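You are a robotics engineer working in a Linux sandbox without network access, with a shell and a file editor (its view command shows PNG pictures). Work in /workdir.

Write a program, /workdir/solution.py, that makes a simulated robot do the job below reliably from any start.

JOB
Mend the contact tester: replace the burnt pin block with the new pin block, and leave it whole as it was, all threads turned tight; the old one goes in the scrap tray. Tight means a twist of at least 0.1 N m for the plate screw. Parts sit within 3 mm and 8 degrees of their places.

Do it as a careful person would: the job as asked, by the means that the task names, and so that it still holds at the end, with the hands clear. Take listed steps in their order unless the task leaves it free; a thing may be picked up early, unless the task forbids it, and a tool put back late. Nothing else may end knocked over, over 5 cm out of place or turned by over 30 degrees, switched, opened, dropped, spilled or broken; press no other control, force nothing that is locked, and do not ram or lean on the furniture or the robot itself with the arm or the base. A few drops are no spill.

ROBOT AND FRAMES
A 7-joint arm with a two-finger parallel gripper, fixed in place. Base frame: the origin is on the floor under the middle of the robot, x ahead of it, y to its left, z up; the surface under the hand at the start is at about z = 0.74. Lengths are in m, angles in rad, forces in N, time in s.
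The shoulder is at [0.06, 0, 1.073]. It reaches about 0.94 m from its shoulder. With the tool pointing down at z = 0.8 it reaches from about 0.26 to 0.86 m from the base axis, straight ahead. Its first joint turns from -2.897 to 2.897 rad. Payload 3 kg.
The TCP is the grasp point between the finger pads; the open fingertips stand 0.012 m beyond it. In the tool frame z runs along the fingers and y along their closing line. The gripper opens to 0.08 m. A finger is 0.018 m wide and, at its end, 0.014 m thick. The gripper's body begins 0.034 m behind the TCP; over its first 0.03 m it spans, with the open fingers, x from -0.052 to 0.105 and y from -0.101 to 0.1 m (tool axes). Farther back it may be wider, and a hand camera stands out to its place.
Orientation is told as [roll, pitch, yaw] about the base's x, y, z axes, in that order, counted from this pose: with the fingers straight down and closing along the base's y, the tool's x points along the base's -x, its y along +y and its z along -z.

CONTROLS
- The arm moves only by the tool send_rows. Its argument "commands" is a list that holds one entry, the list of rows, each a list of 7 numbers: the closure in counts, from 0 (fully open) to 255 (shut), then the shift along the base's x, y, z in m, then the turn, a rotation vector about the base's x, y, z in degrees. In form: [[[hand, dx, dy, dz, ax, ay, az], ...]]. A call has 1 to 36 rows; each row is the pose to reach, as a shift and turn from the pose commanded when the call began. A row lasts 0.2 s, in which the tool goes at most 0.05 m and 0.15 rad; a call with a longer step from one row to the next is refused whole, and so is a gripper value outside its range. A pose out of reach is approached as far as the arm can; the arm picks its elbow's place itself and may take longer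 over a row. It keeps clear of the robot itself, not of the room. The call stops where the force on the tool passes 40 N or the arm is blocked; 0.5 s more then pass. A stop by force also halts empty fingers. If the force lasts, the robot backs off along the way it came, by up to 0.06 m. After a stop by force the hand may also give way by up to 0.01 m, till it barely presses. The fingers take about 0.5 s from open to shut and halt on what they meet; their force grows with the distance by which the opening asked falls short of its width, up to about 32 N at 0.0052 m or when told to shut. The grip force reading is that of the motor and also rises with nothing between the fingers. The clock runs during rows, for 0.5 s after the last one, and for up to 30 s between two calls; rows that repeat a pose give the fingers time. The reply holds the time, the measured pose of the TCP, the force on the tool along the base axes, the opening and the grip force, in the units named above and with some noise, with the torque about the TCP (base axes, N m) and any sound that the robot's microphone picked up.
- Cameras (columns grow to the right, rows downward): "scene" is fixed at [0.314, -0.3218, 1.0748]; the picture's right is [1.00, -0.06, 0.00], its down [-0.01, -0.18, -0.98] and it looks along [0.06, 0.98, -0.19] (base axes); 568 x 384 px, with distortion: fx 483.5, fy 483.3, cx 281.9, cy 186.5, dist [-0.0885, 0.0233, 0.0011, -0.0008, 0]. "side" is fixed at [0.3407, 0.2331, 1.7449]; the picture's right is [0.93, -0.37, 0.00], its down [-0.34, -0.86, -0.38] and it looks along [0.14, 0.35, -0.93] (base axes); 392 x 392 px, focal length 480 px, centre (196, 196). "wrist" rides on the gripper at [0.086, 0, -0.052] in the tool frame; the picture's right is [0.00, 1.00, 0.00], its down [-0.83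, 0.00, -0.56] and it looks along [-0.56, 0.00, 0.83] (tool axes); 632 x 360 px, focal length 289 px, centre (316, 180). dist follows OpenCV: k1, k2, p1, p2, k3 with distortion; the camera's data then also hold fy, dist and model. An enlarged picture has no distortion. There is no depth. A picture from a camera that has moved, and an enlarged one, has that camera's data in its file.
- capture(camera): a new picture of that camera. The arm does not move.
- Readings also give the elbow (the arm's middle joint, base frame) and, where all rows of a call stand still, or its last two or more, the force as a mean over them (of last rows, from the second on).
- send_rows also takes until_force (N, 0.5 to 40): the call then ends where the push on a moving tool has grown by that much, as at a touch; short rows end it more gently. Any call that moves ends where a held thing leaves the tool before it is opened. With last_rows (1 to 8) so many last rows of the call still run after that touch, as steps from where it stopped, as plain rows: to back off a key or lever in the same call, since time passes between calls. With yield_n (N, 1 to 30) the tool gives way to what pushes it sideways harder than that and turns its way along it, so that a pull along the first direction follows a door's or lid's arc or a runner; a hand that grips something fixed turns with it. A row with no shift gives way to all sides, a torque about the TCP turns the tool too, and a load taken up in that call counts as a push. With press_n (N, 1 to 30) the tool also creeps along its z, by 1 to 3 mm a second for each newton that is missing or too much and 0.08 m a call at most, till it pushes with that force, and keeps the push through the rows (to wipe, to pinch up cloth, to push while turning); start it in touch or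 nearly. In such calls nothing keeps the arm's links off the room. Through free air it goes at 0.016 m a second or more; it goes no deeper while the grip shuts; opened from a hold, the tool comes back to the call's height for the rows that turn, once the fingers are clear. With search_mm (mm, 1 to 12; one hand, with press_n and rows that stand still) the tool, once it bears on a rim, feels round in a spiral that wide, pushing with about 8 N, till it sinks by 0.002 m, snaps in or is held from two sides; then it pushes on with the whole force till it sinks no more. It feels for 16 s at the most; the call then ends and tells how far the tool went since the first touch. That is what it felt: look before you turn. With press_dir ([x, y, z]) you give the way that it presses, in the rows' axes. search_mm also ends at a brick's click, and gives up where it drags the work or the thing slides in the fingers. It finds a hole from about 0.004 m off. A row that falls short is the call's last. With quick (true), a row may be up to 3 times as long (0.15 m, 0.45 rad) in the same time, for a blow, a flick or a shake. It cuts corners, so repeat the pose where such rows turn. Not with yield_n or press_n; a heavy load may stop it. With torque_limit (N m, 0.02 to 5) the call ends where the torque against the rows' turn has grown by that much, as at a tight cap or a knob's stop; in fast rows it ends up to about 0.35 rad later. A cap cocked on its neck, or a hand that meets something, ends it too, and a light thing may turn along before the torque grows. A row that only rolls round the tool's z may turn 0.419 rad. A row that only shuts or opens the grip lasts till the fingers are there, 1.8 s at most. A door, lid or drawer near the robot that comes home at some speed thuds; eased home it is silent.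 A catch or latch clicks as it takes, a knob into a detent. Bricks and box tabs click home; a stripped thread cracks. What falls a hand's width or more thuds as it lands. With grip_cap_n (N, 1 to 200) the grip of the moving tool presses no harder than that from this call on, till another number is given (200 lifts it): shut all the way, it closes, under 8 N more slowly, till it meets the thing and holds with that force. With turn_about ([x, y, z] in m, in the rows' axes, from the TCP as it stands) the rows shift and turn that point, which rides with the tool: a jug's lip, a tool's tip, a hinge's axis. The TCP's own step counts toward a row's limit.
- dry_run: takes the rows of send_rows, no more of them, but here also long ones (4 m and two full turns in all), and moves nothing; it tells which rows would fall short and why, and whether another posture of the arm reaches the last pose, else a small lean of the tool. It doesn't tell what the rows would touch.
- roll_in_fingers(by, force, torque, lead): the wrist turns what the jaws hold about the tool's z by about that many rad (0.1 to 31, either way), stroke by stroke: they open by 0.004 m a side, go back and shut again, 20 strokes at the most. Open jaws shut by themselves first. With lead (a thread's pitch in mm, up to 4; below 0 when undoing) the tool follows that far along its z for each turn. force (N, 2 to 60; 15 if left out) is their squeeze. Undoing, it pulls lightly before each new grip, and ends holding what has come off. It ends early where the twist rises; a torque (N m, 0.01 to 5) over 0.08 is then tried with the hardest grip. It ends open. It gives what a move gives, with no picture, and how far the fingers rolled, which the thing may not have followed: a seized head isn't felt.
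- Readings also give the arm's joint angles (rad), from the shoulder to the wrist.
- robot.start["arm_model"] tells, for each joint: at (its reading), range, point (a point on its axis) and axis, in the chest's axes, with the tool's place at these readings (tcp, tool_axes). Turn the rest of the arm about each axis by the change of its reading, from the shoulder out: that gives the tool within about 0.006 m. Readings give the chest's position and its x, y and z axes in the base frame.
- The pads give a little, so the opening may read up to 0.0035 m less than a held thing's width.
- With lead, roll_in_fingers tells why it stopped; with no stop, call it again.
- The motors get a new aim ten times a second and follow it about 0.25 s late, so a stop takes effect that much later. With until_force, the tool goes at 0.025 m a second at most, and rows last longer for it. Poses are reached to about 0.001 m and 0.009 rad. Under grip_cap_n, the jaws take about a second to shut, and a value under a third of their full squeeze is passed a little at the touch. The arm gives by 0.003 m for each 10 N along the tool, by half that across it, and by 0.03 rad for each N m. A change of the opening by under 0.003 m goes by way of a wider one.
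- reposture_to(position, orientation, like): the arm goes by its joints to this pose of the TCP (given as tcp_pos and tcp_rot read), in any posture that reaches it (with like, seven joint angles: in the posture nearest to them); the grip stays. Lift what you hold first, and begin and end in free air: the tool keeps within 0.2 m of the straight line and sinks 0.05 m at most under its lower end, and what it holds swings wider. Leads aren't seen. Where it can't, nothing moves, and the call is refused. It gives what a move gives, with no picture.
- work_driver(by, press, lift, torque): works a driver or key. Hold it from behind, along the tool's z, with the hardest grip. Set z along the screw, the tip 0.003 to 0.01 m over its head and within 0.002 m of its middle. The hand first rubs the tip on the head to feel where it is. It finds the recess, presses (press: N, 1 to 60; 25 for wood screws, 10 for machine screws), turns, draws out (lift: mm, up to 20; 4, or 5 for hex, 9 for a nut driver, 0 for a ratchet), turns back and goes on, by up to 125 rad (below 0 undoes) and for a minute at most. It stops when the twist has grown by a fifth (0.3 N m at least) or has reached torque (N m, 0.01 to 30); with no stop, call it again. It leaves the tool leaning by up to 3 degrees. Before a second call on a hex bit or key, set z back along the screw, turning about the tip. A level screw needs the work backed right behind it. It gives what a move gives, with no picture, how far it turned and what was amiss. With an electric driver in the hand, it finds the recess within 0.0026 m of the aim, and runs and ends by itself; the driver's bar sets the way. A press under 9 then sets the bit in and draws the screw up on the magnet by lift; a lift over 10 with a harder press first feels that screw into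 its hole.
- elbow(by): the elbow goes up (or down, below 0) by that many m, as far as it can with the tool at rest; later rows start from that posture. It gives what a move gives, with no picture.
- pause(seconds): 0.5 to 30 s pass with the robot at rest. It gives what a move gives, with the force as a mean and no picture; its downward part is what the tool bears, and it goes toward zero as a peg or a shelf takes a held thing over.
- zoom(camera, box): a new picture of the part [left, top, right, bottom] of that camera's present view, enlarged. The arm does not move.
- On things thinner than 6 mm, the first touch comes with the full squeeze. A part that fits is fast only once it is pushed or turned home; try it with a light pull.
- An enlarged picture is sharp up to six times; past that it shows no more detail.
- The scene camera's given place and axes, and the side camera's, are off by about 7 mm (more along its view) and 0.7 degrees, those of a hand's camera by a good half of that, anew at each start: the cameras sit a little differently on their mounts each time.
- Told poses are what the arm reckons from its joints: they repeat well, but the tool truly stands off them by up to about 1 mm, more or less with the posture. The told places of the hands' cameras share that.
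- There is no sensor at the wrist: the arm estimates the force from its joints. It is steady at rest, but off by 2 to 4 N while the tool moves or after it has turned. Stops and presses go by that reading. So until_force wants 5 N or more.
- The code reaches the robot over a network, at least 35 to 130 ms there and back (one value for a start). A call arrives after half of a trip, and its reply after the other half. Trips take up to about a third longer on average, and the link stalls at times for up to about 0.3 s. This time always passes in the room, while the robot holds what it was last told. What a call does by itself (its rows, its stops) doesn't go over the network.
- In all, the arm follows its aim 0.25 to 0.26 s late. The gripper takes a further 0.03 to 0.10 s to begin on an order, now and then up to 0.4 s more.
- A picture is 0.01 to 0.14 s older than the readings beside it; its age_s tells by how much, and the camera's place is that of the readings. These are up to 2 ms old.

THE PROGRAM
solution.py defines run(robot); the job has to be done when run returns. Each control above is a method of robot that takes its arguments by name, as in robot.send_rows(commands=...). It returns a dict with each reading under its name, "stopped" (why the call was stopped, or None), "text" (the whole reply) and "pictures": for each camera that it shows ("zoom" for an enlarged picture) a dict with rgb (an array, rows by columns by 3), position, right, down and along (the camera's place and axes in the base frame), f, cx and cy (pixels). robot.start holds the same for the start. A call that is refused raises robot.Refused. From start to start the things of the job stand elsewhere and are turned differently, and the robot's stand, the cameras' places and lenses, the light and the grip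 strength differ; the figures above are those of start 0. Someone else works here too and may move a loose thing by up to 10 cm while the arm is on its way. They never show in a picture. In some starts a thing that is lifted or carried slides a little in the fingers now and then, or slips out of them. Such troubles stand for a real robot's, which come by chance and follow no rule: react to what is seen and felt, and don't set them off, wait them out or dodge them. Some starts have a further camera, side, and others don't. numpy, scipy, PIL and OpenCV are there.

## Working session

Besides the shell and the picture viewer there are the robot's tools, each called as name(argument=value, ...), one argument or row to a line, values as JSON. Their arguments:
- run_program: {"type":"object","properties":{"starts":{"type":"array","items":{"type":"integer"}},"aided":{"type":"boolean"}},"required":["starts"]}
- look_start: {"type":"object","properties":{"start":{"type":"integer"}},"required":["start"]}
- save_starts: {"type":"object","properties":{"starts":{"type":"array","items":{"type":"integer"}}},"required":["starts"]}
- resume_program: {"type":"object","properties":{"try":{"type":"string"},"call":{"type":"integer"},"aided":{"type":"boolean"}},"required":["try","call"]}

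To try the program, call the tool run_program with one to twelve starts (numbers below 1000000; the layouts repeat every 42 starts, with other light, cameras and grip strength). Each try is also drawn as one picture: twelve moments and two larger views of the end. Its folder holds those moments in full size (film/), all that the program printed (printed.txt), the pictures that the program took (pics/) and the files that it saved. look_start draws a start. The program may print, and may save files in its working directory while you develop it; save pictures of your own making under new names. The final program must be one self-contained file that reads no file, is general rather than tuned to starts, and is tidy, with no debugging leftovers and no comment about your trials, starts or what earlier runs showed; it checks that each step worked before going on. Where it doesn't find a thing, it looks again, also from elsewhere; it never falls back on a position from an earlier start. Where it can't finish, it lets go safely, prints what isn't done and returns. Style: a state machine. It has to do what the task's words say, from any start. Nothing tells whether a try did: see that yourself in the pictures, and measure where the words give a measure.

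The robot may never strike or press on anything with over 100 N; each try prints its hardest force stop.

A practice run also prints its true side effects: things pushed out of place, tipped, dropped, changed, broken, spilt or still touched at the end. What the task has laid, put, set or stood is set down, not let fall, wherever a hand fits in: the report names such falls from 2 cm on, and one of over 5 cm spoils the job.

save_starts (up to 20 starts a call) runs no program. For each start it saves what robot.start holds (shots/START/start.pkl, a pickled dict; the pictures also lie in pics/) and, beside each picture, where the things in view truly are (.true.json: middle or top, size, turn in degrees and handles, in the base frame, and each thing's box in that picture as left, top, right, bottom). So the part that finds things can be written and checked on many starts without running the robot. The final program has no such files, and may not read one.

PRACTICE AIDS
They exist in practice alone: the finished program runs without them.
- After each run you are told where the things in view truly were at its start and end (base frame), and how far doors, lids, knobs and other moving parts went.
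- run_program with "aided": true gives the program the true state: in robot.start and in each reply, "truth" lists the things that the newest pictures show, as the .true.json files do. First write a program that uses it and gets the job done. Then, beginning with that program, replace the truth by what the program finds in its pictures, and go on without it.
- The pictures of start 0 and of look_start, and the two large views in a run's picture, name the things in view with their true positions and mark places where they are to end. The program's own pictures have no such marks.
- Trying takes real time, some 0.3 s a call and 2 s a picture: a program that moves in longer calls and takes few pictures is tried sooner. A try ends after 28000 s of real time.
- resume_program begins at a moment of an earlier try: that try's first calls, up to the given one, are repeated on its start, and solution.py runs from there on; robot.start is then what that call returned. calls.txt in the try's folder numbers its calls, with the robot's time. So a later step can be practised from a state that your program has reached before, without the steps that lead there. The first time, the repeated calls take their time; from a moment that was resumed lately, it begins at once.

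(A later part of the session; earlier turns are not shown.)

```bash
cd /workdir; cat src/00_head.py src/10_shape.py src/20_hand.py src/30_view.py
```

```text
"""Mend the contact tester: swap its burnt pin block for the new one.

The job runs as a state machine (class Job). Things are located by fitting their edges in
the wrist camera's pictures. A pose is a 4 x 4 matrix in the base frame, lengths are in m.
"""
from collections import namedtuple
from contextlib import suppress
from enum import Enum
from functools import cached_property, lru_cache
from itertools import product

import cv2
import numpy as np
from scipy.spatial.transform import Rotation

DEG = np.pi / 180
MM = 0.001
TABLE = 0.74
SHOULDER = np.array([0.06, 0.0, 1.073])
WIDEST = 0.08


class Setback(Exception):
    """A step did not have the result it should have."""


class Awkward(Setback):
    """A thing lies so that no grasp serves."""

    def __init__(self, thing):
        super().__init__(f"there is no way to take hold of the {thing.name} as it lies")
        self.thing = thing


# ---------------------------------------------------------------- poses

def shift(x=0.0, y=0.0, z=0.0):
    pose = np.eye(4)
    pose[:3, 3] = x, y, z
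    return pose


def turn(x=0.0, y=0.0, z=0.0):
    pose = np.eye(4)
    pose[:3, :3] = cv2.Rodrigues(np.array([x, y, z], float))[0]
    return pose


def flat(x, y, z, yaw):
    return shift(x, y, z) @ turn(z=yaw)


def nudge(six):
    return shift(*six[:3]) @ turn(*six[3:6])


def inv(pose):
    back = np.eye(4)
    back[:3, :3] = pose[:3, :3].T
    back[:3, 3] = -pose[:3, :3].T @ pose[:3, 3]
    return back


def apply(pose, points):
    return np.asarray(points, float) @ pose[:3, :3].T + pose[:3, 3]


def place_of(pose):
    return pose[:3, 3].copy()


def moved_to(pose, place):
    return shift(*(place - place_of(pose))) @ pose


def raised(pose, height):
    return shift(z=height) @ pose


def swung(pose, about, yaw):
    return flat(*about, yaw) @ shift(*-about) @ pose


def rotvec(pose):
    return Rotation.from_matrix(pose[:3, :3]).as_rotvec()


def yaw_of(pose):
    """The turn about the vertical that remains once the pose's lean is taken out."""
    return np.arctan2(pose[1, 0] - pose[0, 1], pose[0, 0] + pose[1, 1])


def tilt_of(pose):
    return np.arccos(np.clip(pose[2, 2], -1, 1))


def bearing_of(place):
    return np.arctan2(place[1] - SHOULDER[1], place[0] - SHOULDER[0])


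def wrap(angle, period=2 * np.pi):
    return (angle + period / 2) % period - period / 2


def norm(vectors):
    return np.linalg.norm(vectors, axis=-1)


def unit(vectors):
    return vectors / (norm(vectors)[..., None] + 1e-12)


def spread(span, step):
    """Evenly spaced values from -span to span, with zero among them."""
    count = int(np.ceil(span / step - 1e-9))
    return np.linspace(-span, span, 2 * count + 1) if count else np.zeros(1)


def grid(span_x, span_y, step):
    return np.array(list(product(spread(span_x, step), spread(span_y, step), [0.0])))


# ---------------------------------------------------------------- shapes

class Shape:
    """A rigid thing, given in mm.

    boxes: (x0, x1, y0, y1, z0, z1), then the radii of the level and the upright edges, if any;
    rods: upright (x, y, radius, z0, z1);
    rings: rims of holes (x, y, radius, z, +1 if seen from above or -1 if from below);
    lines: level edges (x0, y0, x1, y1, z, +1 or -1 likewise), with a wall's face to their right;
    bulk: boxes (x0, x1, y0, y1, z0, z1) that take up room but show no edges.
    """

    def __init__(self, boxes=(), rods=(), rings=(), lines=(), bulk=(), step=2.5):
        self.boxes = np.array([(*box, 0, 0)[:8] for box in boxes], float).reshape(-1, 8) * MM
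        self.rods = np.array(rods, float).reshape(-1, 5) * MM
        self.solids = np.vstack([self.boxes[:, :6], np.array(bulk, float).reshape(-1, 6) * MM])
        self.step = step * MM
        self.hulls = np.array([*self.solids, *[(x - r, x + r, y - r, y + r, z0, z1)
                                               for x, y, r, z0, z1 in self.rods]])
        self.low, self.high = self.hulls[:, 0::2].min(0), self.hulls[:, 1::2].max(0)
        self.middle, self.radius = (self.low + self.high) / 2, norm(self.high - self.low) / 2
        self.corners = np.array(list(product(*zip(self.low, self.high))))
        rings = np.array(rings, float).reshape(-1, 5) * [MM, MM, MM, MM, 1]
        lines = np.array(lines, float).reshape(-1, 6) * [MM, MM, MM, MM, MM, 1]
        self.holes = np.unique(rings[:, :2], axis=0)
        self.rims = np.array([*self._box_rims(), *self._round_rims(rings),
                               *self._line_rims(lines)]).reshape(-1, 13)
        self._flanks = np.array([(x, y, z, side * radius) for x, y, radius, z0, z1 in self.rods
                                 for z in self._along(z0, z1) for side in (1, -1)]).reshape(-1, 4)

    # A rim sample is its place, its direction, the normals of its two faces and its radius.

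    def _along(self, start, end):
        count = max(2, int(np.linalg.norm(end - start) / self.step))
        return np.linspace(start, end, count + 2)[1:-1]

    def _box_rims(self):
        axes = np.eye(3)
        for box, a in product(self.boxes, range(3)):
            radius, corner = box[6:] if a < 2 else box[:5:-1]
            ends = box[:6].reshape(3, 2) + np.outer(np.where(axes[a], corner, radius), [1, -1])
            b, c = (a + 1) % 3, (a + 2) % 3
            for along, i, j in product(self._along(*ends[a]), (0, 1), (0, 1)):
                point = axes[a] * along + axes[b] * ends[b, i] + axes[c] * ends[c, j]
                yield [*point, *axes[a], *axes[b] * (2 * i - 1), *axes[c] * (2 * j - 1), radius]

    def _round_rims(self, rings):
        circles = [(*ring, 0) for ring in rings]
        for x, y, radius, z0, z1 in self.rods:
            circles += [(x, y, radius, z0, -1, 1), (x, y, radius, z1, 1, 1)]
        for x, y, radius, z, facing, outer in circles:
            count = max(16, int(2 * np.pi * radius / self.step))
            for angle in np.arange(count) * 2 * np.pi / count:
                c, s = np.cos(angle), np.sin(angle)
                yield [x + radius * c, y + radius * s, z, -s, c, 0,
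                       0, 0, facing, c * outer, s * outer, 0, 0]

    def _line_rims(self, lines):
        for x0, y0, x1, y1, z, facing in lines:
            c, s = unit(np.array([x1 - x0, y1 - y0]))
            for point in self._along(np.array([x0, y0, z]), np.array([x1, y1, z])):
                yield [*point, c, s, 0, 0, 0, facing, s, -c, 0, 0]

    def edges(self, eye):
        """The points and directions of the edges that face the eye."""
        point, tangent, one, two, radius = np.split(self.rims, [3, 6, 9, 12], axis=1)
        sight = unit(eye - point)
        sees_one, sees_two = (sight * one).sum(1) > 0.02, (sight * two).sum(1) > 0.02
        inner = sees_one & sees_two
        outward = unit(np.cross(tangent, sight))
        outward *= np.sign((outward * (one + two)).sum(1))[:, None]
        outward[inner] = unit(one + two)[inner]
        sharp = (sees_one | sees_two) & ~(inner & (radius[:, 0] > 1.5 * MM))
        toward = (eye - self._flanks[:, :3]) * [1, 1, 0]
        size = self._flanks[:, 3:]
        near = np.clip(np.abs(size) / (norm(toward)[:, None] + 1e-9), 0, 1)
        across = np.cross([0, 0, 1.0], unit(toward)) * np.sqrt(1 - near ** 2)
        flank = self._flanks[:, :3] + size * across + np.abs(size) * near * unit(toward)
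        flank = flank[near[:, 0] < 1]
        return (np.vstack([(point + radius * outward)[sharp], flank]),
                np.vstack([tangent[sharp], np.tile([0, 0, 1.0], (len(flank), 1))]))

    def hides(self, eye, points, grow):
        """Which of the points lie behind this shape, seen from the eye."""
        ray = eye - points
        ray = np.where(np.abs(ray) < 1e-9, 1e-9, ray)

        def crosses(low, high):
            one, two = (low - points) / ray, (high - points) / ray
            enter, leave = np.minimum(one, two).max(1), np.maximum(one, two).min(1)
            return (enter < leave) & (leave > 0) & (enter < 1)

        hidden = np.zeros(len(points), bool)
        if not crosses(self.low - grow, self.high + grow).any():
            return hidden
        for box in self.boxes:
            margin = grow - 0.45 * box[7]
            hidden |= crosses(box[0:6:2] - margin, box[1:6:2] + margin)
        for x, y, radius, z0, z1 in self.rods:
            offset = points[:, :2] - [x, y]
            a, b = (ray[:, :2] ** 2).sum(1), (ray[:, :2] * offset).sum(1)
            square = b * b - a * ((offset ** 2).sum(1) - (radius + grow) ** 2)
            root = np.sqrt(np.maximum(square, 0))
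            ends = (np.array([[z0 - grow], [z1 + grow]]) - points[:, 2]) / ray[:, 2]
            enter = np.maximum((-b - root) / a, ends.min(0))
            leave = np.minimum((-b + root) / a, ends.max(0))
            hidden |= (square > 0) & (enter < leave) & (leave > 0) & (enter < 1)
        return hidden

    def distance(self, points):
        """How far each point is from the shape; zero or less inside it."""
        nearest = np.full(len(points), np.inf)
        for box in self.solids:
            outside = np.maximum(box[0::2] - points, points - box[1::2])
            nearest = np.minimum(nearest, norm(np.maximum(outside, 0)) + np.minimum(outside.max(1), 0))
        for x, y, radius, z0, z1 in self.rods:
            outside = np.column_stack([norm(points[:, :2] - [x, y]) - radius,
                                       np.maximum(z0 - points[:, 2], points[:, 2] - z1)])
            nearest = np.minimum(nearest, norm(np.maximum(outside, 0)) + np.minimum(outside.max(1), 0))
        return nearest

    @lru_cache(maxsize=None)
    def skin(self, spacing):
        """Points spread over the shape's surface."""
        def ticks(low, high):
            return np.linspace(low, high, int(np.ceil((high - low) / spacing)) + 1)

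        points = []
        for box in self.solids:
            grid = np.array(list(product(*[ticks(*ends) for ends in box.reshape(3, 2)])))
            points += list(grid[((grid == box[0::2]) | (grid == box[1::2])).any(1)])
        for x, y, radius, z0, z1 in self.rods:
            points += [(x + radius * np.cos(arc / radius), y + radius * np.sin(arc / radius), z)
                       for arc, z in product(ticks(0, 2 * np.pi * radius), ticks(z0, z1))]
        return np.array(points)


# ---------------------------------------------------------------- the hand and its reach

DOWN = np.diag([-1.0, 1.0, -1.0, 1.0])
CAMERA_PITCH = 34.22 * DEG
CAMERA_PLACE = np.array([0.0864, 0.0, -0.0517])
CAMERA = shift(*CAMERA_PLACE) @ turn(y=-CAMERA_PITCH) @ turn(z=90 * DEG)
PALM = Shape(rods=[(0, 0, 46, -150, -105)],
             bulk=[(-20, 20, -102, 102, -60, -35), (-28, 28, -102, 102, -105, -60), (-31, 31, -86, 0, -141, -105),
                   (-8, 8, 0, 100, -122, -105), (-52, -28, -16, 16, -81, -47), (76, 112, -14, 14, -84, -47),
                   (28, 90, -6, 6, -100, -68)])
WRIST = Shape(rods=[(0, 0, 55, -280, -150)])


@lru_cache(maxsize=None)
def fingers(opening_mm, room=0):
    inner = opening_mm / 2
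    return Shape([(-half - room, half + room, *sorted([side * inner, side * (inner + thick + room)]), z0, z1)
                  for half, thick, z0, z1 in [(9, 14, -6, 12), (10, 21, -18, -6), (11, 27, -35, -18)]
                  for side in (1, -1)], step=50)


@lru_cache(maxsize=None)
def hand_spheres(opening_mm, room):
    """The hand as points in the tool frame, each with the room that it needs round it."""
    parts = [(fingers(opening_mm, room).skin(5 * MM), 0.0),
             (PALM.skin(10 * MM), 3.5 * MM), (WRIST.skin(20 * MM), 12 * MM)]
    return (np.vstack([points for points, _ in parts]),
            np.concatenate([np.full(len(points), need) for points, need in parts]))


def hand_pose(place, yaw, tilt=0.0):
    """Fingers down, camera behind as seen along the yaw; a tilt points the fingers ahead."""
    return flat(*place, yaw) @ turn(y=-tilt) @ DOWN


def camera_pose(place, yaw, pitch):
    """The hand pose that puts the camera at a place, looking ahead by pitch from straight down."""
    return hand_pose(place, yaw, pitch - CAMERA_PITCH) @ shift(*-CAMERA_PLACE)


def hand_yaw(pose):
    """The hand's yaw, counted the way round that the last joint can turn."""
    middle = bearing_of(place_of(pose)) + 45 * DEG
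    return middle + wrap(yaw_of(pose @ DOWN) - middle)


def in_reach(pose, spare=0.0):
    shoulder = apply(inv(pose), SHOULDER) + [0, 0, 0.207]
    stretch = np.hypot(norm(shoulder[:2]) - 0.088, shoulder[2])
    twist = hand_yaw(pose) - bearing_of(place_of(pose))
    return 0.24 < stretch < 0.7175 - spare and -100 * DEG < twist < 190 * DEG


def drawn_in(pose, distance):
    bearing = bearing_of(place_of(pose))
    return shift(-distance * np.cos(bearing), -distance * np.sin(bearing)) @ pose


def between(start, end, fractions):
    """Poses on the straight way from one hand pose to another."""
    def split(pose):
        yaw = hand_yaw(pose)
        return np.array([*place_of(pose), yaw, *rotvec(turn(z=-yaw) @ pose @ DOWN)])

    first, last = split(start), split(end)
    return [flat(*mix[:4]) @ turn(*mix[4:]) @ DOWN for mix in first + np.outer(fractions, last - first)]


def steps_between(start, end, stride, swing):
    middle = between(start, end, [0.5])[0]
    angle = norm(rotvec(inv(start) @ middle)) + norm(rotvec(inv(middle) @ end))
    return max(1, int(np.ceil(max(norm(place_of(end) - place_of(start)) / stride, angle / swing))))


class Arm:
    """Moves the arm, keeps its latest readings and carries the held thing's pose along."""

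    ROW_TIME, MOST_ROWS = 0.2, 36
    RISE, SINK, CREEP = 0.025, 0.015, 0.004

    def __init__(self, robot):
        self.robot = robot
        self.held, self.hold = None, None
        self.bias = self.lag = np.eye(4)
        self.read(robot.start)
        self.gap = self.opening

    def read(self, reply):
        turned = Rotation.from_euler("xyz", reply["tcp_rot"]).as_rotvec()
        self.told = shift(*reply["tcp_pos"]) @ turn(*turned) @ DOWN
        self.force = np.array(reply["ft_force"], float)
        self.twist = reply["wrist_torque"][2]
        self.opening = reply["opening"]
        self.stopped = reply.get("stopped")
        self.reckon(self.bias @ self.told)

    def reckon(self, pose):
        """Takes this as the hand's pose, and counts later readings from it."""
        self.pose, self.bias = pose, pose @ inv(self.told)
        if self.held:
            self.held.pose = pose @ self.hold

    @property
    def aim(self):
        """The pose that the motors were last given; the hand lags a little behind it."""
        return self.pose @ self.lag

    def miss(self, pose):
        """How far the hand is from a pose; a turn counts as it would 0.1 m from the fingers."""
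        return norm(place_of(pose) - place_of(self.pose)) + 0.1 * norm(rotvec(inv(pose) @ self.pose))

    def send(self, poses, **options):
        """Runs through the poses, one to a row. Tells whether nothing stopped it."""
        closure = round(255 * (1 - np.clip(self.gap / WIDEST, 0, 1)))
< truncated lines 374-375 >
...some, aim = poses[first:first + self.MOST_ROWS], self.aim
            rows = [[closure, *(place_of(pose) - place_of(aim)).tolist(), *(rotvec(pose @ inv(aim)) / DEG).tolist()]
                    for pose in some]
            self.read(self.robot.send_rows(commands=[rows], **options))
            arrived = not self.stopped and "press_n" not in options and self.miss(some[-1]) < 1.6 * MM
            self.lag = inv(self.pose) @ between(self.pose, some[-1], [0.75 * arrived])[0]
            if self.held and self.opening < self.gap + 1.5 * MM:
                lost, self.held = self.held, None
                lost.lose()
                self.grip(self.gap + 7 * MM)
                raise Setback(f"the {lost.name} is no longer in the fingers")
            if self.stopped:
                return False
        return True

    def follow(self, waypoints, speed):
        """Goes through free air from waypoint to waypoint, starting and ending each leg gently."""
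        poses = [self.aim]
        for end in waypoints:
            count = steps_between(poses[-1], end, speed * self.ROW_TIME, 0.12)
            pace = np.cumsum([0.5] + [1] * (count - 1) + [0.4, 0.1])
            poses += between(poses[-1], end, pace / pace[-1])
        if not self.send(poses[1:]) or self.miss(waypoints[-1]) > 8 * MM:
            raise Setback(f"the hand did not arrive ({self.stopped or 'it fell short'})")

    def settle(self, pose):
        """Takes up a pose close by with care."""
        for _ in range(2):
            if self.miss(pose) > 1.3 * MM:
                self.follow([pose], 0.03)

    def feel(self, end, force=10, creep=4 * MM):
        """Goes slowly to a pose, slower still at the end, or as far as a firm touch."""
        rest, rising = self.force, end[2, 3] > self.pose[2, 3] + 5 * MM
        for _ in range(6):
            before, way = self.miss(end), norm(place_of(end) - place_of(self.pose))
            poses = [self.aim]
            brake = between(self.pose, end, [1 - creep / max(way, creep, 1e-9)])[0]
            for stop, speed in [(brake, self.RISE if rising else self.SINK), (end, self.CREEP)]:
                count = steps_between(poses[-1], stop, speed * self.ROW_TIME, 0.1)
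                poses += between(poses[-1], stop, np.arange(1, count + 1) / count)
            if self.send(poses[1:], until_force=force):
                return True
            if norm(self.force - rest) > 0.8 * force or before - self.miss(end) < 0.2 * MM:
                break
        return False

    def grip(self, gap):
        self.gap = gap
        self.send([self.aim] * 2)

    def press(self, force, rows):
        return self.send([self.aim] * rows, press_n=force, press_dir=[0, 0, -1])


# ---------------------------------------------------------------- pictures

# Each colour is a range of log(red / green) and of log(green / blue), counted from the table's.
COLOURS = {
    "blue": (-3.0, -0.35, -3.0, -0.5),
    "red": (0.42, 4.0, -0.7, 0.5),
    "green": (-4.0, -0.4, 0.0, 3.0),
    "gold": (0.04, 0.42, 0.3, 4.0),
    "brown": (0.1, 0.42, 0.08, 0.8),
}
DIRECTIONS = 12


def chroma(rgb):
    return -np.diff(np.log(rgb + 6), axis=-1)


def direction_of(normals):
    return np.rint(np.arctan2(normals[..., 1], normals[..., 0]) * DIRECTIONS / np.pi).astype(int) % DIRECTIONS


class View:
    """One picture of the wrist camera, with the poses at which it was taken."""

    def __init__(self, picture, mount, tint, opening):
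        self.rgb = cv2.GaussianBlur(np.asarray(picture["rgb"], np.float32), (0, 0), 0.8)
        self.size = np.array(self.rgb.shape[1::-1])
        self.focal = picture["f"]
        self.centre = np.array([picture["cx"], picture["cy"]]) - 0.5
        axes = np.column_stack([picture[name] for name in ("right", "down", "along")])
        self.told = shift(*picture["position"]) @ turn(*rotvec(axes))
        self.pose = self.told @ mount
        self.tint = tint
        self.tool = self.told @ inv(CAMERA)
        self.fingers = fingers(round(opening / MM))

    def project(self, points):
        local = apply(inv(self.pose), points)
        return self.centre + self.focal * local[..., :2] / np.maximum(local[..., 2:], 1e-3)

    def cast(self, pixels, height):
        """Where the pixels' lines of sight pass a height."""
        slope = (np.asarray(pixels, float) - self.centre) / self.focal
        ray = slope @ self.pose[:3, :2].T + self.pose[:3, 2]
        return place_of(self.pose) + ray * (height - self.pose[2, 3]) / np.minimum(ray[..., 2:], -0.01)

    def shows(self, pixels, border=3):
        return ((pixels >= border) & (pixels <= self.size - 1 - border)).all(-1)

    def index(self, pixels):
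        whole = np.clip(np.rint(pixels), 0, self.size - 1).astype(int)
        return whole[..., 1], whole[..., 0]

    def coloured(self, colour):
        tone = chroma(self.rgb) - self.tint
        return ((tone > COLOURS[colour][0::2]) & (tone < COLOURS[colour][1::2])).all(-1)

    def covered(self, bodies, grow):
        """The pixels that the bodies, each a shape and its pose, take up."""
        mask = np.zeros(self.rgb.shape[:2], np.uint8)
        for shape, pose in bodies:
            for box in shape.hulls:
                corners = list(product(*(box.reshape(3, 2) + [-grow, grow])))
                pixels = np.clip(self.project(apply(pose, corners)), -1e4, 1e4)
                cv2.fillConvexPoly(mask, cv2.convexHull(np.rint(pixels).astype(np.int32)), 1)
        return mask > 0

    @cached_property
    def gradient(self):
        """The strength and the direction of the change of colour at each pixel."""
        gx, gy = (cv2.Sobel(self.rgb, -1, *order, scale=1 / 8) for order in ((1, 0), (0, 1)))
        xx, xy, yy = (cv2.GaussianBlur((a * b).sum(-1), (0, 0), 0.7)
                      for a, b in ((gx, gx), (gx, gy), (gy, gy)))
        return np.sqrt(np.hypot(xx - yy, 2 * xy)), np.arctan2(2 * xy, xx - yy) / 2

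    @cached_property
    def grain(self):
        return max(0.5, float(np.percentile(self.gradient[0], 40)))

    @cached_property
    def crispness(self):
        """How far the gradient stands out from that round it; the edges of shadows hardly do."""
        return self.gradient[0] - cv2.GaussianBlur(self.gradient[0], (0, 0), 2)

    @cached_property
    def edges(self):
        strength, angle = self.gradient
        gx, gy = ((strength * part(angle) * 20 / self.grain).astype(np.int16) for part in (np.cos, np.sin))
        return (cv2.Canny(gx, gy, 45, 75, L2gradient=True) > 0) & (self.crispness > 0.6 * self.grain)

    def distance_to(self, edges):
        """For each of several directions, how far each pixel is from an edge that runs that way."""
        maps = []
        for angle in np.arange(DIRECTIONS) * np.pi / DIRECTIONS:
            alike = edges & (np.abs(wrap(self.gradient[1] - angle, np.pi)) < 18 * DEG)
            maps.append(cv2.distanceTransform((~alike).astype(np.uint8), cv2.DIST_L2, 3))
        return np.array(maps)

    @cached_property
    def edge_distance(self):
        return self.distance_to(self.edges)

    def traced(self, bodies):
        """The pixels on the edges of the bodies, and on the fingers."""
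        mask = self.covered([(self.fingers, self.tool)], MM).astype(np.uint8)
        for body in bodies:
            points, pixels, normals = self.outline(*body, [other for other in bodies if other is not body])
            strokes = normals[:, ::-1] * [-1, 1] * body[0].step * self.focal / norm(points - place_of(self.pose))[:, None]
            cv2.polylines(mask, np.rint(np.stack([pixels - strokes, pixels + strokes], 1)).astype(np.int32), False, 1, 3)
        return mask > 0

    def outline(self, shape, pose, screens):
        """The edge points of a shape that this picture shows: places, pixels and normals."""
        eye = place_of(self.pose)
        points, tangents = shape.edges(apply(inv(pose), eye))
        points, tangents = apply(pose, points), tangents @ pose[:3, :3].T
        seen = np.flatnonzero(self.shows(self.project(points)))
        for screen, at, grow in [(shape, pose, -0.1 * MM), (self.fingers, self.tool, 0.3 * MM),
                                 *[(*body, -0.3 * MM) for body in screens]]:
            back = inv(at)
            seen = seen[~screen.hides(apply(back, eye), apply(back, points[seen]), grow)]
        pixels = self.project(points[seen])
        along = unit(self.project(points[seen] + tangents[seen] * 1e-4) - pixels)
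        return points[seen], pixels, along[:, ::-1] * [-1, 1]

    def edge_offsets(self, pixels, normals, reach):
        """How far along each normal the likeliest edge lies, and whether there is one."""
        if not len(pixels):
            return np.zeros(0), np.zeros(0, bool)
        steps = np.arange(-reach - 1, reach + 1.1, 0.5)
        across = pixels[:, None] + normals[:, None] * steps[:, None]
        sideways = normals[:, None, ::-1] * [1, -1]
        profile = sum(cv2.remap(self.rgb, (across + side * sideways).astype(np.float32), None,
                                cv2.INTER_CUBIC, borderMode=cv2.BORDER_REPLICATE)
                      for side in (-2.4, -1.2, 0, 1.2, 2.4)) / 5
        slope = norm(profile[:, 2:] - profile[:, :-2])
        before, peak, after, steps = slope[:, :-2], slope[:, 1:-1], slope[:, 2:], steps[2:-2]
        merit = np.sqrt(peak) * np.exp(-1.5 * (steps / reach) ** 2)
        merit *= (peak > before) & (peak >= after) & (peak > 1.8 * self.grain)
        best = np.arange(len(pixels)), merit.argmax(1)
        bend = np.minimum((before - 2 * peak + after)[best], -1e-6)
        return steps[best[1]] + 0.25 * (before - after)[best] / bend, merit[best] > 0

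    def support(self, shape, pose, screens):
        """The share of a shape's edges that the picture bears out; all directions count alike."""
        _, pixels, normals = self.outline(shape, pose, screens)
        offsets, found = self.edge_offsets(pixels, normals, 3)
        at = self.index(pixels + normals * offsets[:, None])
        askew = np.abs(wrap(self.gradient[1][at] - np.arctan2(normals[:, 1], normals[:, 0]), np.pi))
        found &= (np.abs(offsets) < 1.3) & (askew < 25 * DEG) & (self.crispness[at] > 0.3 * self.grain)
        facing = len(shape.edges(apply(inv(pose), place_of(self.pose)))[0])
        borne, whole = (np.linalg.det(some.T @ some) for some in (normals[found], normals))
        return np.sqrt(max(borne, 0) / (whole + 1)) * min(1, 3 * len(pixels) / facing)

    def search(self, shape, poses, offsets, step, screens):
        """Tries each pose at each offset. Gives each at its best offset, the best first."""
        ranked = []
        for pose in poses:
            points, _, normals = self.outline(shape, pose, screens)
            if len(points) < 8:
                continue
            some = slice(None, None, len(points) // 150 * 2 + 1)
            pixels = self.project(points[some] + offsets[:, None])
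            distance = self.edge_distance[(direction_of(normals[some]), *self.index(pixels))]
            leeway = 2 + step * self.focal / norm(points.mean(0) - place_of(self.pose))
            score = (np.clip(1 - distance / leeway, 0, 1) * self.shows(pixels)).mean(1)
            ranked.append((score.max(), shift(*offsets[score.argmax()]) @ pose))
        return [pose for _, pose in sorted(ranked, key=lambda entry: -entry[0])]


def blobs(mask, least):
    """The connected patches of a mask as lists of pixels, the largest first."""
    _, labels, stats, _ = cv2.connectedComponentsWithStats(mask.astype(np.uint8))
    areas = stats[:, cv2.CC_STAT_AREA]
    return [np.argwhere(labels == label)[:, ::-1] for label in np.argsort(-areas)
            if label and areas[label] >= least]


def slack(x=0.0, y=0.0, z=0.0, roll=0.0, pitch=0.0, yaw=0.0):
    """How far a fit may well move a pose, in mm and degrees."""
    return np.array([x * MM, y * MM, z * MM, roll * DEG, pitch * DEG, yaw * DEG])


def fit(views, shape, pose, freedom, screens=(), pivot=None, reaches=(6, 4, 3, 2), mount=slack()):
    """Moves a pose till the shape's edges lie on those in the pictures.

    It moves along and about the pivot's axes. With slack for the mount, the views move too.
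    """
    pivot = shift(*place_of(pose)) if pivot is None else pivot
    local, cameras = inv(pivot) @ pose, [view.pose for view in views]
    scale, change = np.concatenate([freedom, mount]), np.zeros(12)
    frame = pivot
    for reach in reaches:
        slopes, misses = [], []
        for view in views:
            points, pixels, normals = view.outline(shape, frame @ local, screens)
            offsets, found = view.edge_offsets(pixels, normals, reach)
            seen = apply(inv(view.pose), points)
            pull = np.column_stack([normals, -(normals * seen[:, :2]).sum(1) / seen[:, 2]])
            pull *= view.focal / seen[:, 2:]
            push = pull @ (inv(frame) @ view.pose)[:3, :3].T
            slopes.append(np.hstack([push, np.cross(apply(inv(frame), points), push),
                                     -pull, -np.cross(seen, pull)])[found] * scale)
            misses.append(offsets[found])
        slopes, misses, step = np.vstack(slopes), np.concatenate(misses), np.zeros(12)
        for width in np.geomspace(reach, reach / 3, 8):
            weight = (1 + ((misses - slopes @ step) / width) ** 2) ** -2 * (2 / reach) ** 2
            step = np.linalg.solve(slopes.T @ (slopes * weight[:, None]) + np.eye(12),
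                                   slopes.T @ (weight * misses) - change)
        change += step
        frame = pivot @ nudge(change[:6] * freedom)
        for view, camera in zip(views, cameras):
            view.pose = camera @ nudge(change[6:] * mount)
    return frame @ local


class Eye:
    """Takes pictures with the wrist camera, whose seat on the hand is off by the mount."""

    PIXEL = 0.25 * MM

    def __init__(self, robot, arm):
        self.robot, self.arm = robot, arm
        self.mount, self.tint = np.eye(4), np.array([0.03, 0.16])
        self.sample = robot.start["pictures"]["wrist"]

    def develop(self, picture):
        view = View(picture, self.mount, self.tint, self.arm.opening)
        self.arm.reckon(view.tool)
        return view

    def wide(self):
        return self.develop(self.robot.capture(camera="wrist")["pictures"]["wrist"])

    def close(self, points):
        """An enlarged picture that takes in the points."""
        lens = View(self.sample, self.mount, self.tint, self.arm.opening)
        lens.pose = self.arm.pose @ CAMERA @ self.mount
        pixels = np.clip(lens.project(points), 0, lens.size)
        finest = self.PIXEL * lens.focal / norm(points.mean(0) - place_of(lens.pose))
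        size = lens.size * np.clip(max(*np.ptp(pixels, axis=0) / lens.size, finest), 0.2, 1)
        corner = np.clip((pixels.max(0) + pixels.min(0) - size) / 2, 0, lens.size - size)
        box = np.rint([*corner, *(corner + size)]).astype(int).tolist()
        return self.develop(self.robot.zoom(camera="wrist", box=box)["pictures"]["zoom"])
```

```bash
cd /workdir; cat src/40_things.py src/50_scene.py
```

```text
# ---------------------------------------------------------------- the things, in mm

POST_X, POCKET_X = 72, 23.5
POCKET_Z, KEEPER_Z, SPACER_Z, NEST_Z, POST_TOP, SCREW_Z = 40, 56, 64, 78, 82, 88
SCREW_HEAD, SCREW_TRAVEL = 4, 6
TRAY_FLOOR, RACK_FLOOR, RACK_TOP = 4, 6, 70
BAR_Z, BAR_IN, BAR_OUT = 102.5, 21, 31


def both_sides(x0, x1, y0, y1, z0, z1):
    return [(x0, x1, y0, y1, z0, z1), (x0, x1, -y1, -y0, z0, z1)]


def nest_boxes(z):
    return [(-86, 86, -29, 29, z, z + 10), (-59.2, -55.1, -16.1, 16.1, z + 10, z + 19),
            *both_sides(16.1, 38.3, 24.6, 28.7, z + 10, z + 19),
            *both_sides(-50.1, -27.8, 24.6, 28.7, z + 10, z + 19),
            *both_sides(53.3, 59.4, 13, 24.1, z + 10, z + 25)]


def walls(half_x, half_y, thick, z0, z1, x=0):
    return [(x - half_x, x - half_x + thick, -half_y, half_y, z0, z1),
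            (x + half_x - thick, x + half_x, -half_y, half_y, z0, z1),
            (x - half_x, x + half_x, -half_y, thick - half_y, z0, z1),
            (x - half_x, x + half_x, half_y - thick, half_y, z0, z1)]


def rim(half_x, half_y, corner, z, facing):
    sides = [(corner - half_x, -half_y, half_x - corner, -half_y),
             (half_x, corner - half_y, half_x, half_y - corner)]
    return [(*np.multiply(side, sign), z, facing) for side in sides for sign in (1, -1)]


CASE = (-100, 100, -55, 55, 0, POCKET_Z, 2, 2)
WHOLE_TESTER = Shape([CASE, (-86, 86, -20, 20, KEEPER_Z, SPACER_Z), *nest_boxes(NEST_Z)],
                     rings=[(POCKET_X, 0, 7, SCREW_Z, 1)], step=3)
BASE = Shape([CASE], rods=[(x, 0, *size) for x in (POST_X, -POST_X)
                           for size in [(9, POCKET_Z, KEEPER_Z), (6, KEEPER_Z, POST_TOP - 0.5)]],
             bulk=[*walls(16.5, 22.5, 3.9, POCKET_Z, POCKET_Z + 6, POCKET_X), (-118, 118, -10, 10, 0, 7)])
NEST = Shape(nest_boxes(0), rings=[(POCKET_X, 0, 7, 10, 1)],
             bulk=[(x - 5, x + 5, -5, 5, 10, 20) for x in (POST_X, -POST_X)])
KEEPER = Shape([(-86, 86, -20, 20, 0, 8)],
               rings=[(x, 0, radius, z, facing) for z, facing in [(8, 1), (0, -1)]
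                      for x, radius in [(POST_X, 6.5), (-POST_X, 6.5), (POCKET_X, 7)]])
SPACER = Shape(rods=[(0, 0, 10.35, 0.3, 14)], rings=[(0, 0, 7.2, 14, 1), (0, 0, 7.2, 0.3, -1)], step=1.5)
BLOCK = Shape([(-12, 12, -18, 18, 0, 16, 1, 1)], bulk=[(-3, 3, -4.5, 4.5, 16, 36)], step=1.5)
PINS = Shape([(-2, 2, -3.3, 3.3, 17, 35.5)], step=1.5)
SCREW = Shape(rods=[(0, 0, 5.5, 0, 2.6)], step=1)
TRAY = Shape(lines=[*rim(45, 37.5, 12, 24, 1), *rim(44, 36.5, 12, 1, -1)],
             bulk=[*walls(45, 37.5, 4, 0, 25), (-45, 45, -37, 37, 0, TRAY_FLOOR)])
STAND = Shape([(-36, 36, -18, 18, 0, 8, 1, 1)], rods=[(x, 0, 4.85, 8, 18) for x in (18, -18)])
LEAFLET = Shape([(-210, 210, 0, 297, -2, 0)], step=6,
                lines=[(-200, 130, 200, 130, 0, 1), *[(x, 8, x, 250, 0, 1) for x in (-101, 0, 101)]])
DRIVER = Shape([(-20.6, 20.6, -20.5, 20.5, 112.2, 219.9, 4.5, 5)],
               rods=[(0, 0, 14.4, 94, 112), (0, 0, 3.25, 10, 84)], bulk=[(-1, 1, -1, 1, 0, 10)])
RACK_BLOCK = (-52.5, 137.5, -35, 35, 0, RACK_TOP)
RACK = Shape([RACK_BLOCK], rings=[(0, 0, 5.3, RACK_TOP, 1)], bulk=[(66, 106, -20, 20, RACK_TOP, 198)], step=4)
FULL_RACK = Shape([RACK_BLOCK, (-20.6, 20.6, -20.5, 20.5, 118, 226, 4.5, 5)], step=4)


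def grasps(width, yaws, tip_height, tilts, alongs=(0,), cost=0.0):
    """Ways to hold a thing from above, each as (cost, hand pose in the thing's frame, width).

    The fingertips end tip_height over the thing's foot, a distance along from its middle.
    """
    for yaw, tilt, along in product(np.multiply(yaws, DEG), np.multiply(tilts, DEG), alongs):
        height = tip_height + 12 * np.cos(tilt) + 9 * abs(np.sin(tilt))
        place = np.array([along * np.cos(yaw % np.pi), along * np.sin(yaw % np.pi), height]) * MM
        yield cost + 3 * abs(tilt) + 0.1 * abs(along), hand_pose(place, yaw, tilt), width * MM


TILTS = (0, *np.outer((8, 15, 25, 35, 45, 55, 65, 75, 90, 105, 120, 135), (1, -1)).flat)
NEST_GRASPS = [*grasps(58, (0, 180), 1.5, TILTS[:5], (-6,)), *grasps(58, (0, 180), 5, TILTS[:7], (-6,), 0.5)]
KEEPER_GRASPS = [*grasps(40, (0, 180), 1.2, TILTS[:5], (-4,)), *grasps(40, (0, 180), 3, TILTS[:7], (-4,), 0.5)]
SPACER_GRASPS = [*grasps(20, range(0, 360, 45), 1.5, TILTS, (0, 3.5, -3.5, 6, -6)),
                 *grasps(20, range(0, 360, 45), 5, TILTS[:5], cost=0.5),
                 *[(3.0, shift(z=7 * MM) @ turn(z=roll * DEG) @ turn(x=side * np.pi / 2) @ shift(z=-5 * MM), 14 * MM)
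                   for roll, side in product(range(0, 360, 15), (1, -1))]]
CORNER_TO_CORNER = [base + side * angle for base, side, angle in product((0, 180), (1, -1), (26, 34, 42))]
BLOCK_GRASPS = [grasp for tip_height, cost in [(2, 0.0), (8.3, 0.1)] for grasp in
                [*grasps(24, (90, 270), tip_height, TILTS, (0, 6, -6, 11, -11), cost),
                 *grasps(36, (0, 180), tip_height, TILTS, (0, 6, -6), cost + 0.3),
                 *grasps(42.5, CORNER_TO_CORNER, tip_height, TILTS[:7], cost=cost + 4.0)]]
BLOCK_GRASPS += grasps(24, (90, 270), 10, range(-30, 31, 3), (12, -12), 2.0)
DRIVER_GRASPS = [(0.03 * tilt, hand_pose((0, 0, 199 * MM), yaw * DEG, tilt * DEG), 42 * MM)
                 for yaw in range(0, 360, 90) for tilt in (*range(0, 44, 4), 48, 56, 64)]


UPRIGHT, ON_SIDE, ON_END, OVERTURNED = np.eye(4), turn(y=90 * DEG), turn(x=90 * DEG), turn(x=np.pi)


class Thing:
    """Something on the table; its pose is None while it is not known.

    It looks the same after a turn by its period, it can lie on the table in each of its rests,
    its colour is centred on its core, and its mark is a detail that tells its top from its foot.
    """

    def __init__(self, name, shape, colour=None, period=360, holds=(), rests=(UPRIGHT,), core=None, mark=None):
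        self.name, self.shape, self.colour, self.mark = name, shape, colour, mark
        self.period = period * DEG
        self.grasps = holds
        self.rests = [self.resting(rest) for rest in rests]
        self.core = shape.hulls[0].reshape(3, 2).mean(1) if core is None else np.array(core) * MM
        self.pose = None
        self.last_place = None

    def resting(self, turned):
        return raised(turned, -apply(turned, self.shape.corners)[:, 2].min())

    def reversals(self, pose):
        """The poses in which the thing's body takes up the same room, turned over or end for end."""
        return [pose @ shift(*self.core) @ turn(*axis) @ shift(*-self.core) for axis in np.pi * np.eye(3)]

    def centred(self, grasp):
        """What becomes of a grasp once the fingers have shut."""
        return grasp @ shift(y=apply(inv(grasp), self.core)[1])

    def lose(self):
        if self.pose is not None:
            self.pose, self.last_place = None, self.middle()

    def middle(self):
        return apply(self.pose, self.core)

    def box(self, margin, pose=None):
        corners = self.shape.corners + margin * np.sign(self.shape.corners - self.shape.middle)
        return apply(self.pose if pose is None else pose, corners)


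# ---------------------------------------------------------------- the scene

LIKELY, SURE = 0.3, 0.52
ON_TABLE = slack(4, 4, yaw=5)
Fit = namedtuple("Fit", "support pose")
NO_FIT = Fit(0.0, None)


def best_of(fits):
    return max([NO_FIT, *fits], key=lambda entry: entry.support)


class Scene:
    """Where the things are, as the pictures tell it."""

    def __init__(self):
        self.base = Thing("tester", BASE)
        self.nest = Thing("nest plate", NEST, "blue", 360, NEST_GRASPS)
        self.keeper = Thing("keeper plate", KEEPER, None, 360, KEEPER_GRASPS, (UPRIGHT, ON_END))
        self.spacers = [Thing(f"{which} spacer", SPACER, "gold", 1, SPACER_GRASPS, (UPRIGHT, ON_END))
                        for which in ("first", "second")]
        self.burnt, self.fresh = (Thing(f"{which} pin block", BLOCK, None, 180, BLOCK_GRASPS,
                                        (UPRIGHT, ON_SIDE, ON_END), mark=PINS) for which in ("burnt", "new"))
        self.tray = Thing("scrap tray", TRAY, "red", 180, core=(0, 0, 12))
        self.driver = Thing("electric driver", DRIVER, "red", 90, DRIVER_GRASPS, (ON_SIDE, UPRIGHT))
        self.rack = Thing("driver rack", RACK, "brown")
        self.stand = Thing("screw stand", STAND, period=180)
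        self.leaflet = Thing("leaflet", LEAFLET, rests=[turn(x=60.5 * DEG)], core=(0, 30, 0))
        self.things = [self.base, self.nest, self.keeper, *self.spacers, self.burnt, self.fresh,
                       self.tray, self.driver, self.rack, self.stand, self.leaflet]
        self.seats = {part: shift(x * MM, 0, z * MM) for part, x, z in [
            (self.nest, 0, NEST_Z), (self.keeper, 0, KEEPER_Z),
            (self.spacers[0], POST_X, SPACER_Z), (self.spacers[1], -POST_X, SPACER_Z),
            (self.burnt, POCKET_X, POCKET_Z), (self.fresh, POCKET_X, POCKET_Z)]}

    def set_tester(self, pose):
        self.base.pose = pose
        for part in (self.nest, self.keeper, *self.spacers, self.burnt):
            part.pose = pose @ self.seats[part]

    @property
    def bench(self):
        """A frame at the tester's foot, with x leading away from the robot."""
        outward = bearing_of(place_of(self.base.pose))
        return flat(*place_of(self.base.pose), outward + wrap(yaw_of(self.base.pose) + 90 * DEG - outward, np.pi))

    def bodies(self, *but):
        return [(thing.shape, thing.pose) for thing in self.things if thing.pose is not None and thing not in but]

    def room(self, points, *but):
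        """How far each point is from the table or the nearest thing, up to 0.05 m."""
        room = np.minimum(points[:, 2] - TABLE, 0.05)
        low, high = points.min(0) - 0.05, points.max(0) + 0.05
        for shape, pose in self.bodies(*but):
            corners = apply(pose, shape.corners)
            if (corners.min(0) < high).all() and (corners.max(0) > low).all():
                local = apply(inv(pose), points)
                near = np.flatnonzero(((local > shape.low - 0.05) & (local < shape.high + 0.05)).all(1))
                if len(near):
                    room[near] = np.minimum(room[near], shape.distance(local[near]))
        return room

    def clutter(self, view, *but):
        """The pixels near edges that no known thing accounts for."""
        known = view.covered([*self.bodies(*but), (view.fingers, view.tool)], 4 * MM)
        stray = view.edges & (view.gradient[0] > 2.5 + 3 * view.grain) & ~known
        rows, columns = np.nonzero(stray)
        places = apply(inv(self.bench), view.cast(np.column_stack([columns, rows]), TABLE))
        stray[rows, columns] = (np.abs(places[:, :2]) < [0.36, 0.5]).all(1)
        return cv2.dilate(stray.astype(np.uint8), np.ones((7, 7), np.uint8)) > 0

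    def best_fit(self, view, thing, poses, offsets, step, freedom, pivot=None):
        """The best fit among some poses, each tried at offsets that lie a step apart."""
        screens, fits = self.bodies(thing), []
        for pose in view.search(thing.shape, poses, offsets, step, screens)[:4]:
            reach = 3 + step * view.focal / norm(apply(pose, thing.core) - place_of(view.pose))
            pose = fit([view], thing.shape, pose, freedom, screens, pivot, np.geomspace(reach, 2, 4))
            fits.append(Fit(view.support(thing.shape, pose, screens), pose))
        return best_of(fits)

    def find(self, view, thing, freedom=ON_TABLE):
        """Looks for a thing all over a picture. Gives the likely fits, the best first."""
        if thing.colour:
            mask = view.coloured(thing.colour) & ~view.covered(self.lookalikes(thing), 3 * MM)
            mask = cv2.morphologyEx(mask.astype(np.uint8), cv2.MORPH_CLOSE, np.ones((7, 7), np.uint8))
        else:
            mask = self.clutter(view, thing)
        patches = sorted(blobs(mask, 40), key=lambda patch: -(view.crispness[view.index(patch)] ** 2).sum())
        fits = []
        for patch, rest in product(patches[:5], thing.rests):
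            core = apply(rest, thing.core)
            radius = norm((apply(rest, thing.shape.corners) - core)[:, :2]).max()
            places = view.cast(patch, TABLE + core[2])
            middle, half = (places.max(0) + places.min(0)) / 2, np.ptp(places, axis=0)[:2] / 2
            if not 0.2 * radius < norm(half) < 0.1 + 2 * radius:
                continue
            step = np.clip(radius / 12, 2 * MM, 10 * MM)
            yaws = np.arange(0, thing.period if tilt_of(rest) < DEG else 2 * np.pi, 7.5 * DEG)
            poses = [flat(*middle, yaw) @ shift(*-core) @ rest for yaw in yaws]
            offsets = grid(*(0.5 * radius + np.maximum(half - 0.7 * radius, 0)), step)
            fits.append(self.best_fit(view, thing, poses, offsets, step, freedom))
        fits = [entry for entry in fits if entry.support > LIKELY and self.is_possible(thing, entry.pose)]
        return sorted(fits, key=lambda entry: -entry.support)

    def gaps(self, thing, pose):
        """How far from the other things each point of a thing would be."""
        points = apply(pose, thing.shape.skin(8 * MM))
        return np.min([np.ones(len(points)), *(shape.distance(apply(inv(at), points))
                                               for shape, at in self.bodies(thing))], axis=0)

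    def is_possible(self, thing, pose):
        lowest = apply(pose, thing.shape.skin(8 * MM))[:, 2].min()
        return (self.gaps(thing, pose) < -1.5 * MM).mean() < 0.1 and lowest > TABLE - 12 * MM

    def lookalikes(self, thing):
        """The known things that may show the same colour as this one."""
        return [(other.shape, other.pose) for other in self.things if other is not thing and other.pose is not None
                and (other.colour == thing.colour or other in (self.leaflet, self.rack) and thing.colour != "red")]

    def refind(self, view, thing, pose):
        """Looks for a thing near a pose, at the same height and lean."""
        round_ = thing.period <= DEG and tilt_of(pose) < 10 * DEG
        poses = [swung(pose, apply(pose, thing.core), yaw) for yaw in spread(0 if round_ else 9 * DEG, 3 * DEG)]
        return self.best_fit(view, thing, poses, grid(9 * MM, 9 * MM, 1.5 * MM), 1.5 * MM,
                             slack(4, 4) if round_ else ON_TABLE)

    def joint_fit(self, views, thing, pose, reaches=(8, 6, 4, 3, 2)):
        """Fits a thing to several pictures at once, free to move every way."""
        screens = self.bodies(thing)
        pose = fit(views, thing.shape, pose, slack(3, 3, 3, 6, 6, 6), screens, shift(*apply(pose, thing.core)), reaches)
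        return Fit(np.mean(sorted(view.support(thing.shape, pose, screens) for view in views)[-2:]), pose)

    def right_way_round(self, views, thing, pose):
        """Of the poses that look much alike, the fit that the details bear out; upright if in doubt."""
        def merit(found):
            screens = [*self.bodies(thing), (thing.shape, found.pose)]
            detail = np.mean([view.support(thing.mark, found.pose, screens) for view in views]) if thing.mark else 0
            return found.support + detail + self.is_possible(thing, found.pose) + 0.08 * found.pose[2, 2]

        found = self.joint_fit(views, thing, pose, (16, 12, 8, 6, 4, 3, 2))
        return max([found, *(self.joint_fit(views, thing, other) for other in thing.reversals(found.pose))], key=merit)


class Hunt:
    """Looks for a fallen thing in any pose, by breeding guesses that match several pictures."""

    def __init__(self, scene, views, thing):
        self.scene, self.views, self.thing = scene, views, thing
        self.random = np.random.default_rng(0)
        self.rims = self.random.permutation(thing.shape.rims)[:110]
        self.inside = thing.core + self.random.uniform(-0.35, 0.35, (12, 3)) * np.diff(thing.shape.hulls[0])[::2]
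        self.distances = [view.distance_to(view.edges & ~view.traced(scene.bodies(thing))) for view in views]
        self.tones = [view.coloured(thing.colour) & ~view.covered(scene.lookalikes(thing), 0)
                      for view in views] if thing.colour else None

    def score(self, turns, places, leeway):
        point, tangent, one, two, radius = np.split(self.rims, [3, 6, 9, 12], axis=1)
        matrices, total = turns.as_matrix(), 0.0
        backs = matrices.transpose(0, 2, 1)
        points = (point + radius * unit(one + two) - self.thing.core) @ backs + places[:, None]
        ahead = points + MM * tangent @ backs
        for number, view in enumerate(self.views):
            sight = place_of(view.pose) - places
            local = (sight[:, None] @ matrices)[:, 0]
            pixels = view.project(points)
            along = view.project(ahead) - pixels
            faces = (local @ one.T > 0).astype(int) + (local @ two.T > 0)
            weight = (faces == 1) + 0.5 * (faces == 2) * (radius[:, 0] < 1.5 * MM)
            distance = self.distances[number][(direction_of(along[..., ::-1] * [-1, 1]), *view.index(pixels))]
            near = np.clip(1 - distance / (1.5 + leeway * view.focal / norm(sight))[:, None], 0, 1)
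            total += (near * weight * view.shows(pixels)).sum(1) / (weight.sum(1) + 1)
            if self.tones:
                inside = (self.inside - self.thing.core) @ backs + places[:, None]
                total += 0.3 * self.tones[number][view.index(view.project(inside))].mean(1)
        return total

    def guesses(self, centre, span, count):
        """Poses about a centre in which the thing would lie on something."""
        thing, random = self.thing, self.random
        places = [*centre[:2], TABLE] + random.uniform([-span, -span, 0], [span, span, 0.07 + thing.shape.radius],
                                                       (count, 3))
        room = self.scene.room(places, thing)
        places = places[(room > 0) & (room < 0.7 * thing.shape.radius)]
        rests = np.array(thing.rests)[random.integers(len(thing.rests), size=len(places)), :3, :3]
        turned = Rotation.from_rotvec(random.uniform(-np.pi, np.pi, places.shape) * [0, 0, 1])
        leaning = Rotation.from_rotvec(random.laplace(0, 10 * DEG, places.shape))
        return leaning * turned * Rotation.from_matrix(rests), places

    def run(self, centre, span):
        size = self.thing.shape.radius
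        leeways = np.geomspace(3 * MM + size / 6, MM, 10)
        turns, places = self.guesses(centre, span, 60000)
        scores = np.concatenate([self.score(turns[some], places[some], leeways[0])
                                 for some in np.array_split(np.arange(len(places)), 10)])
        for leeway, count in zip(leeways, np.geomspace(1000, 25, len(leeways)).astype(int)):
            brood = 6000 // count
            parents = np.repeat(np.argsort(-scores)[:count], brood)
            steps = self.random.normal(0, leeway / 2, (len(parents), 6)) * self.random.uniform(0, 1, (len(parents), 1))
            steps[::brood] = 0
            turns, places = Rotation.from_rotvec(2 * steps[:, 3:] / size) * turns[parents], places[parents] + steps[:, :3]
            scores = self.score(turns, places, leeway)
            best = scores.reshape(-1, brood).argmax(1) + np.arange(0, len(parents), brood)
            turns, places, scores = turns[best], places[best], scores[best]
        poses = [shift(*places[best]) @ turn(*turns[best].as_rotvec()) @ shift(*-self.thing.core)
                 for best in np.argsort(-scores)[:10]]
        fits = [self.scene.joint_fit(self.views, self.thing, pose) for pose in poses]
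        return best_of(found for found in fits if self.scene.is_possible(self.thing, found.pose))
```

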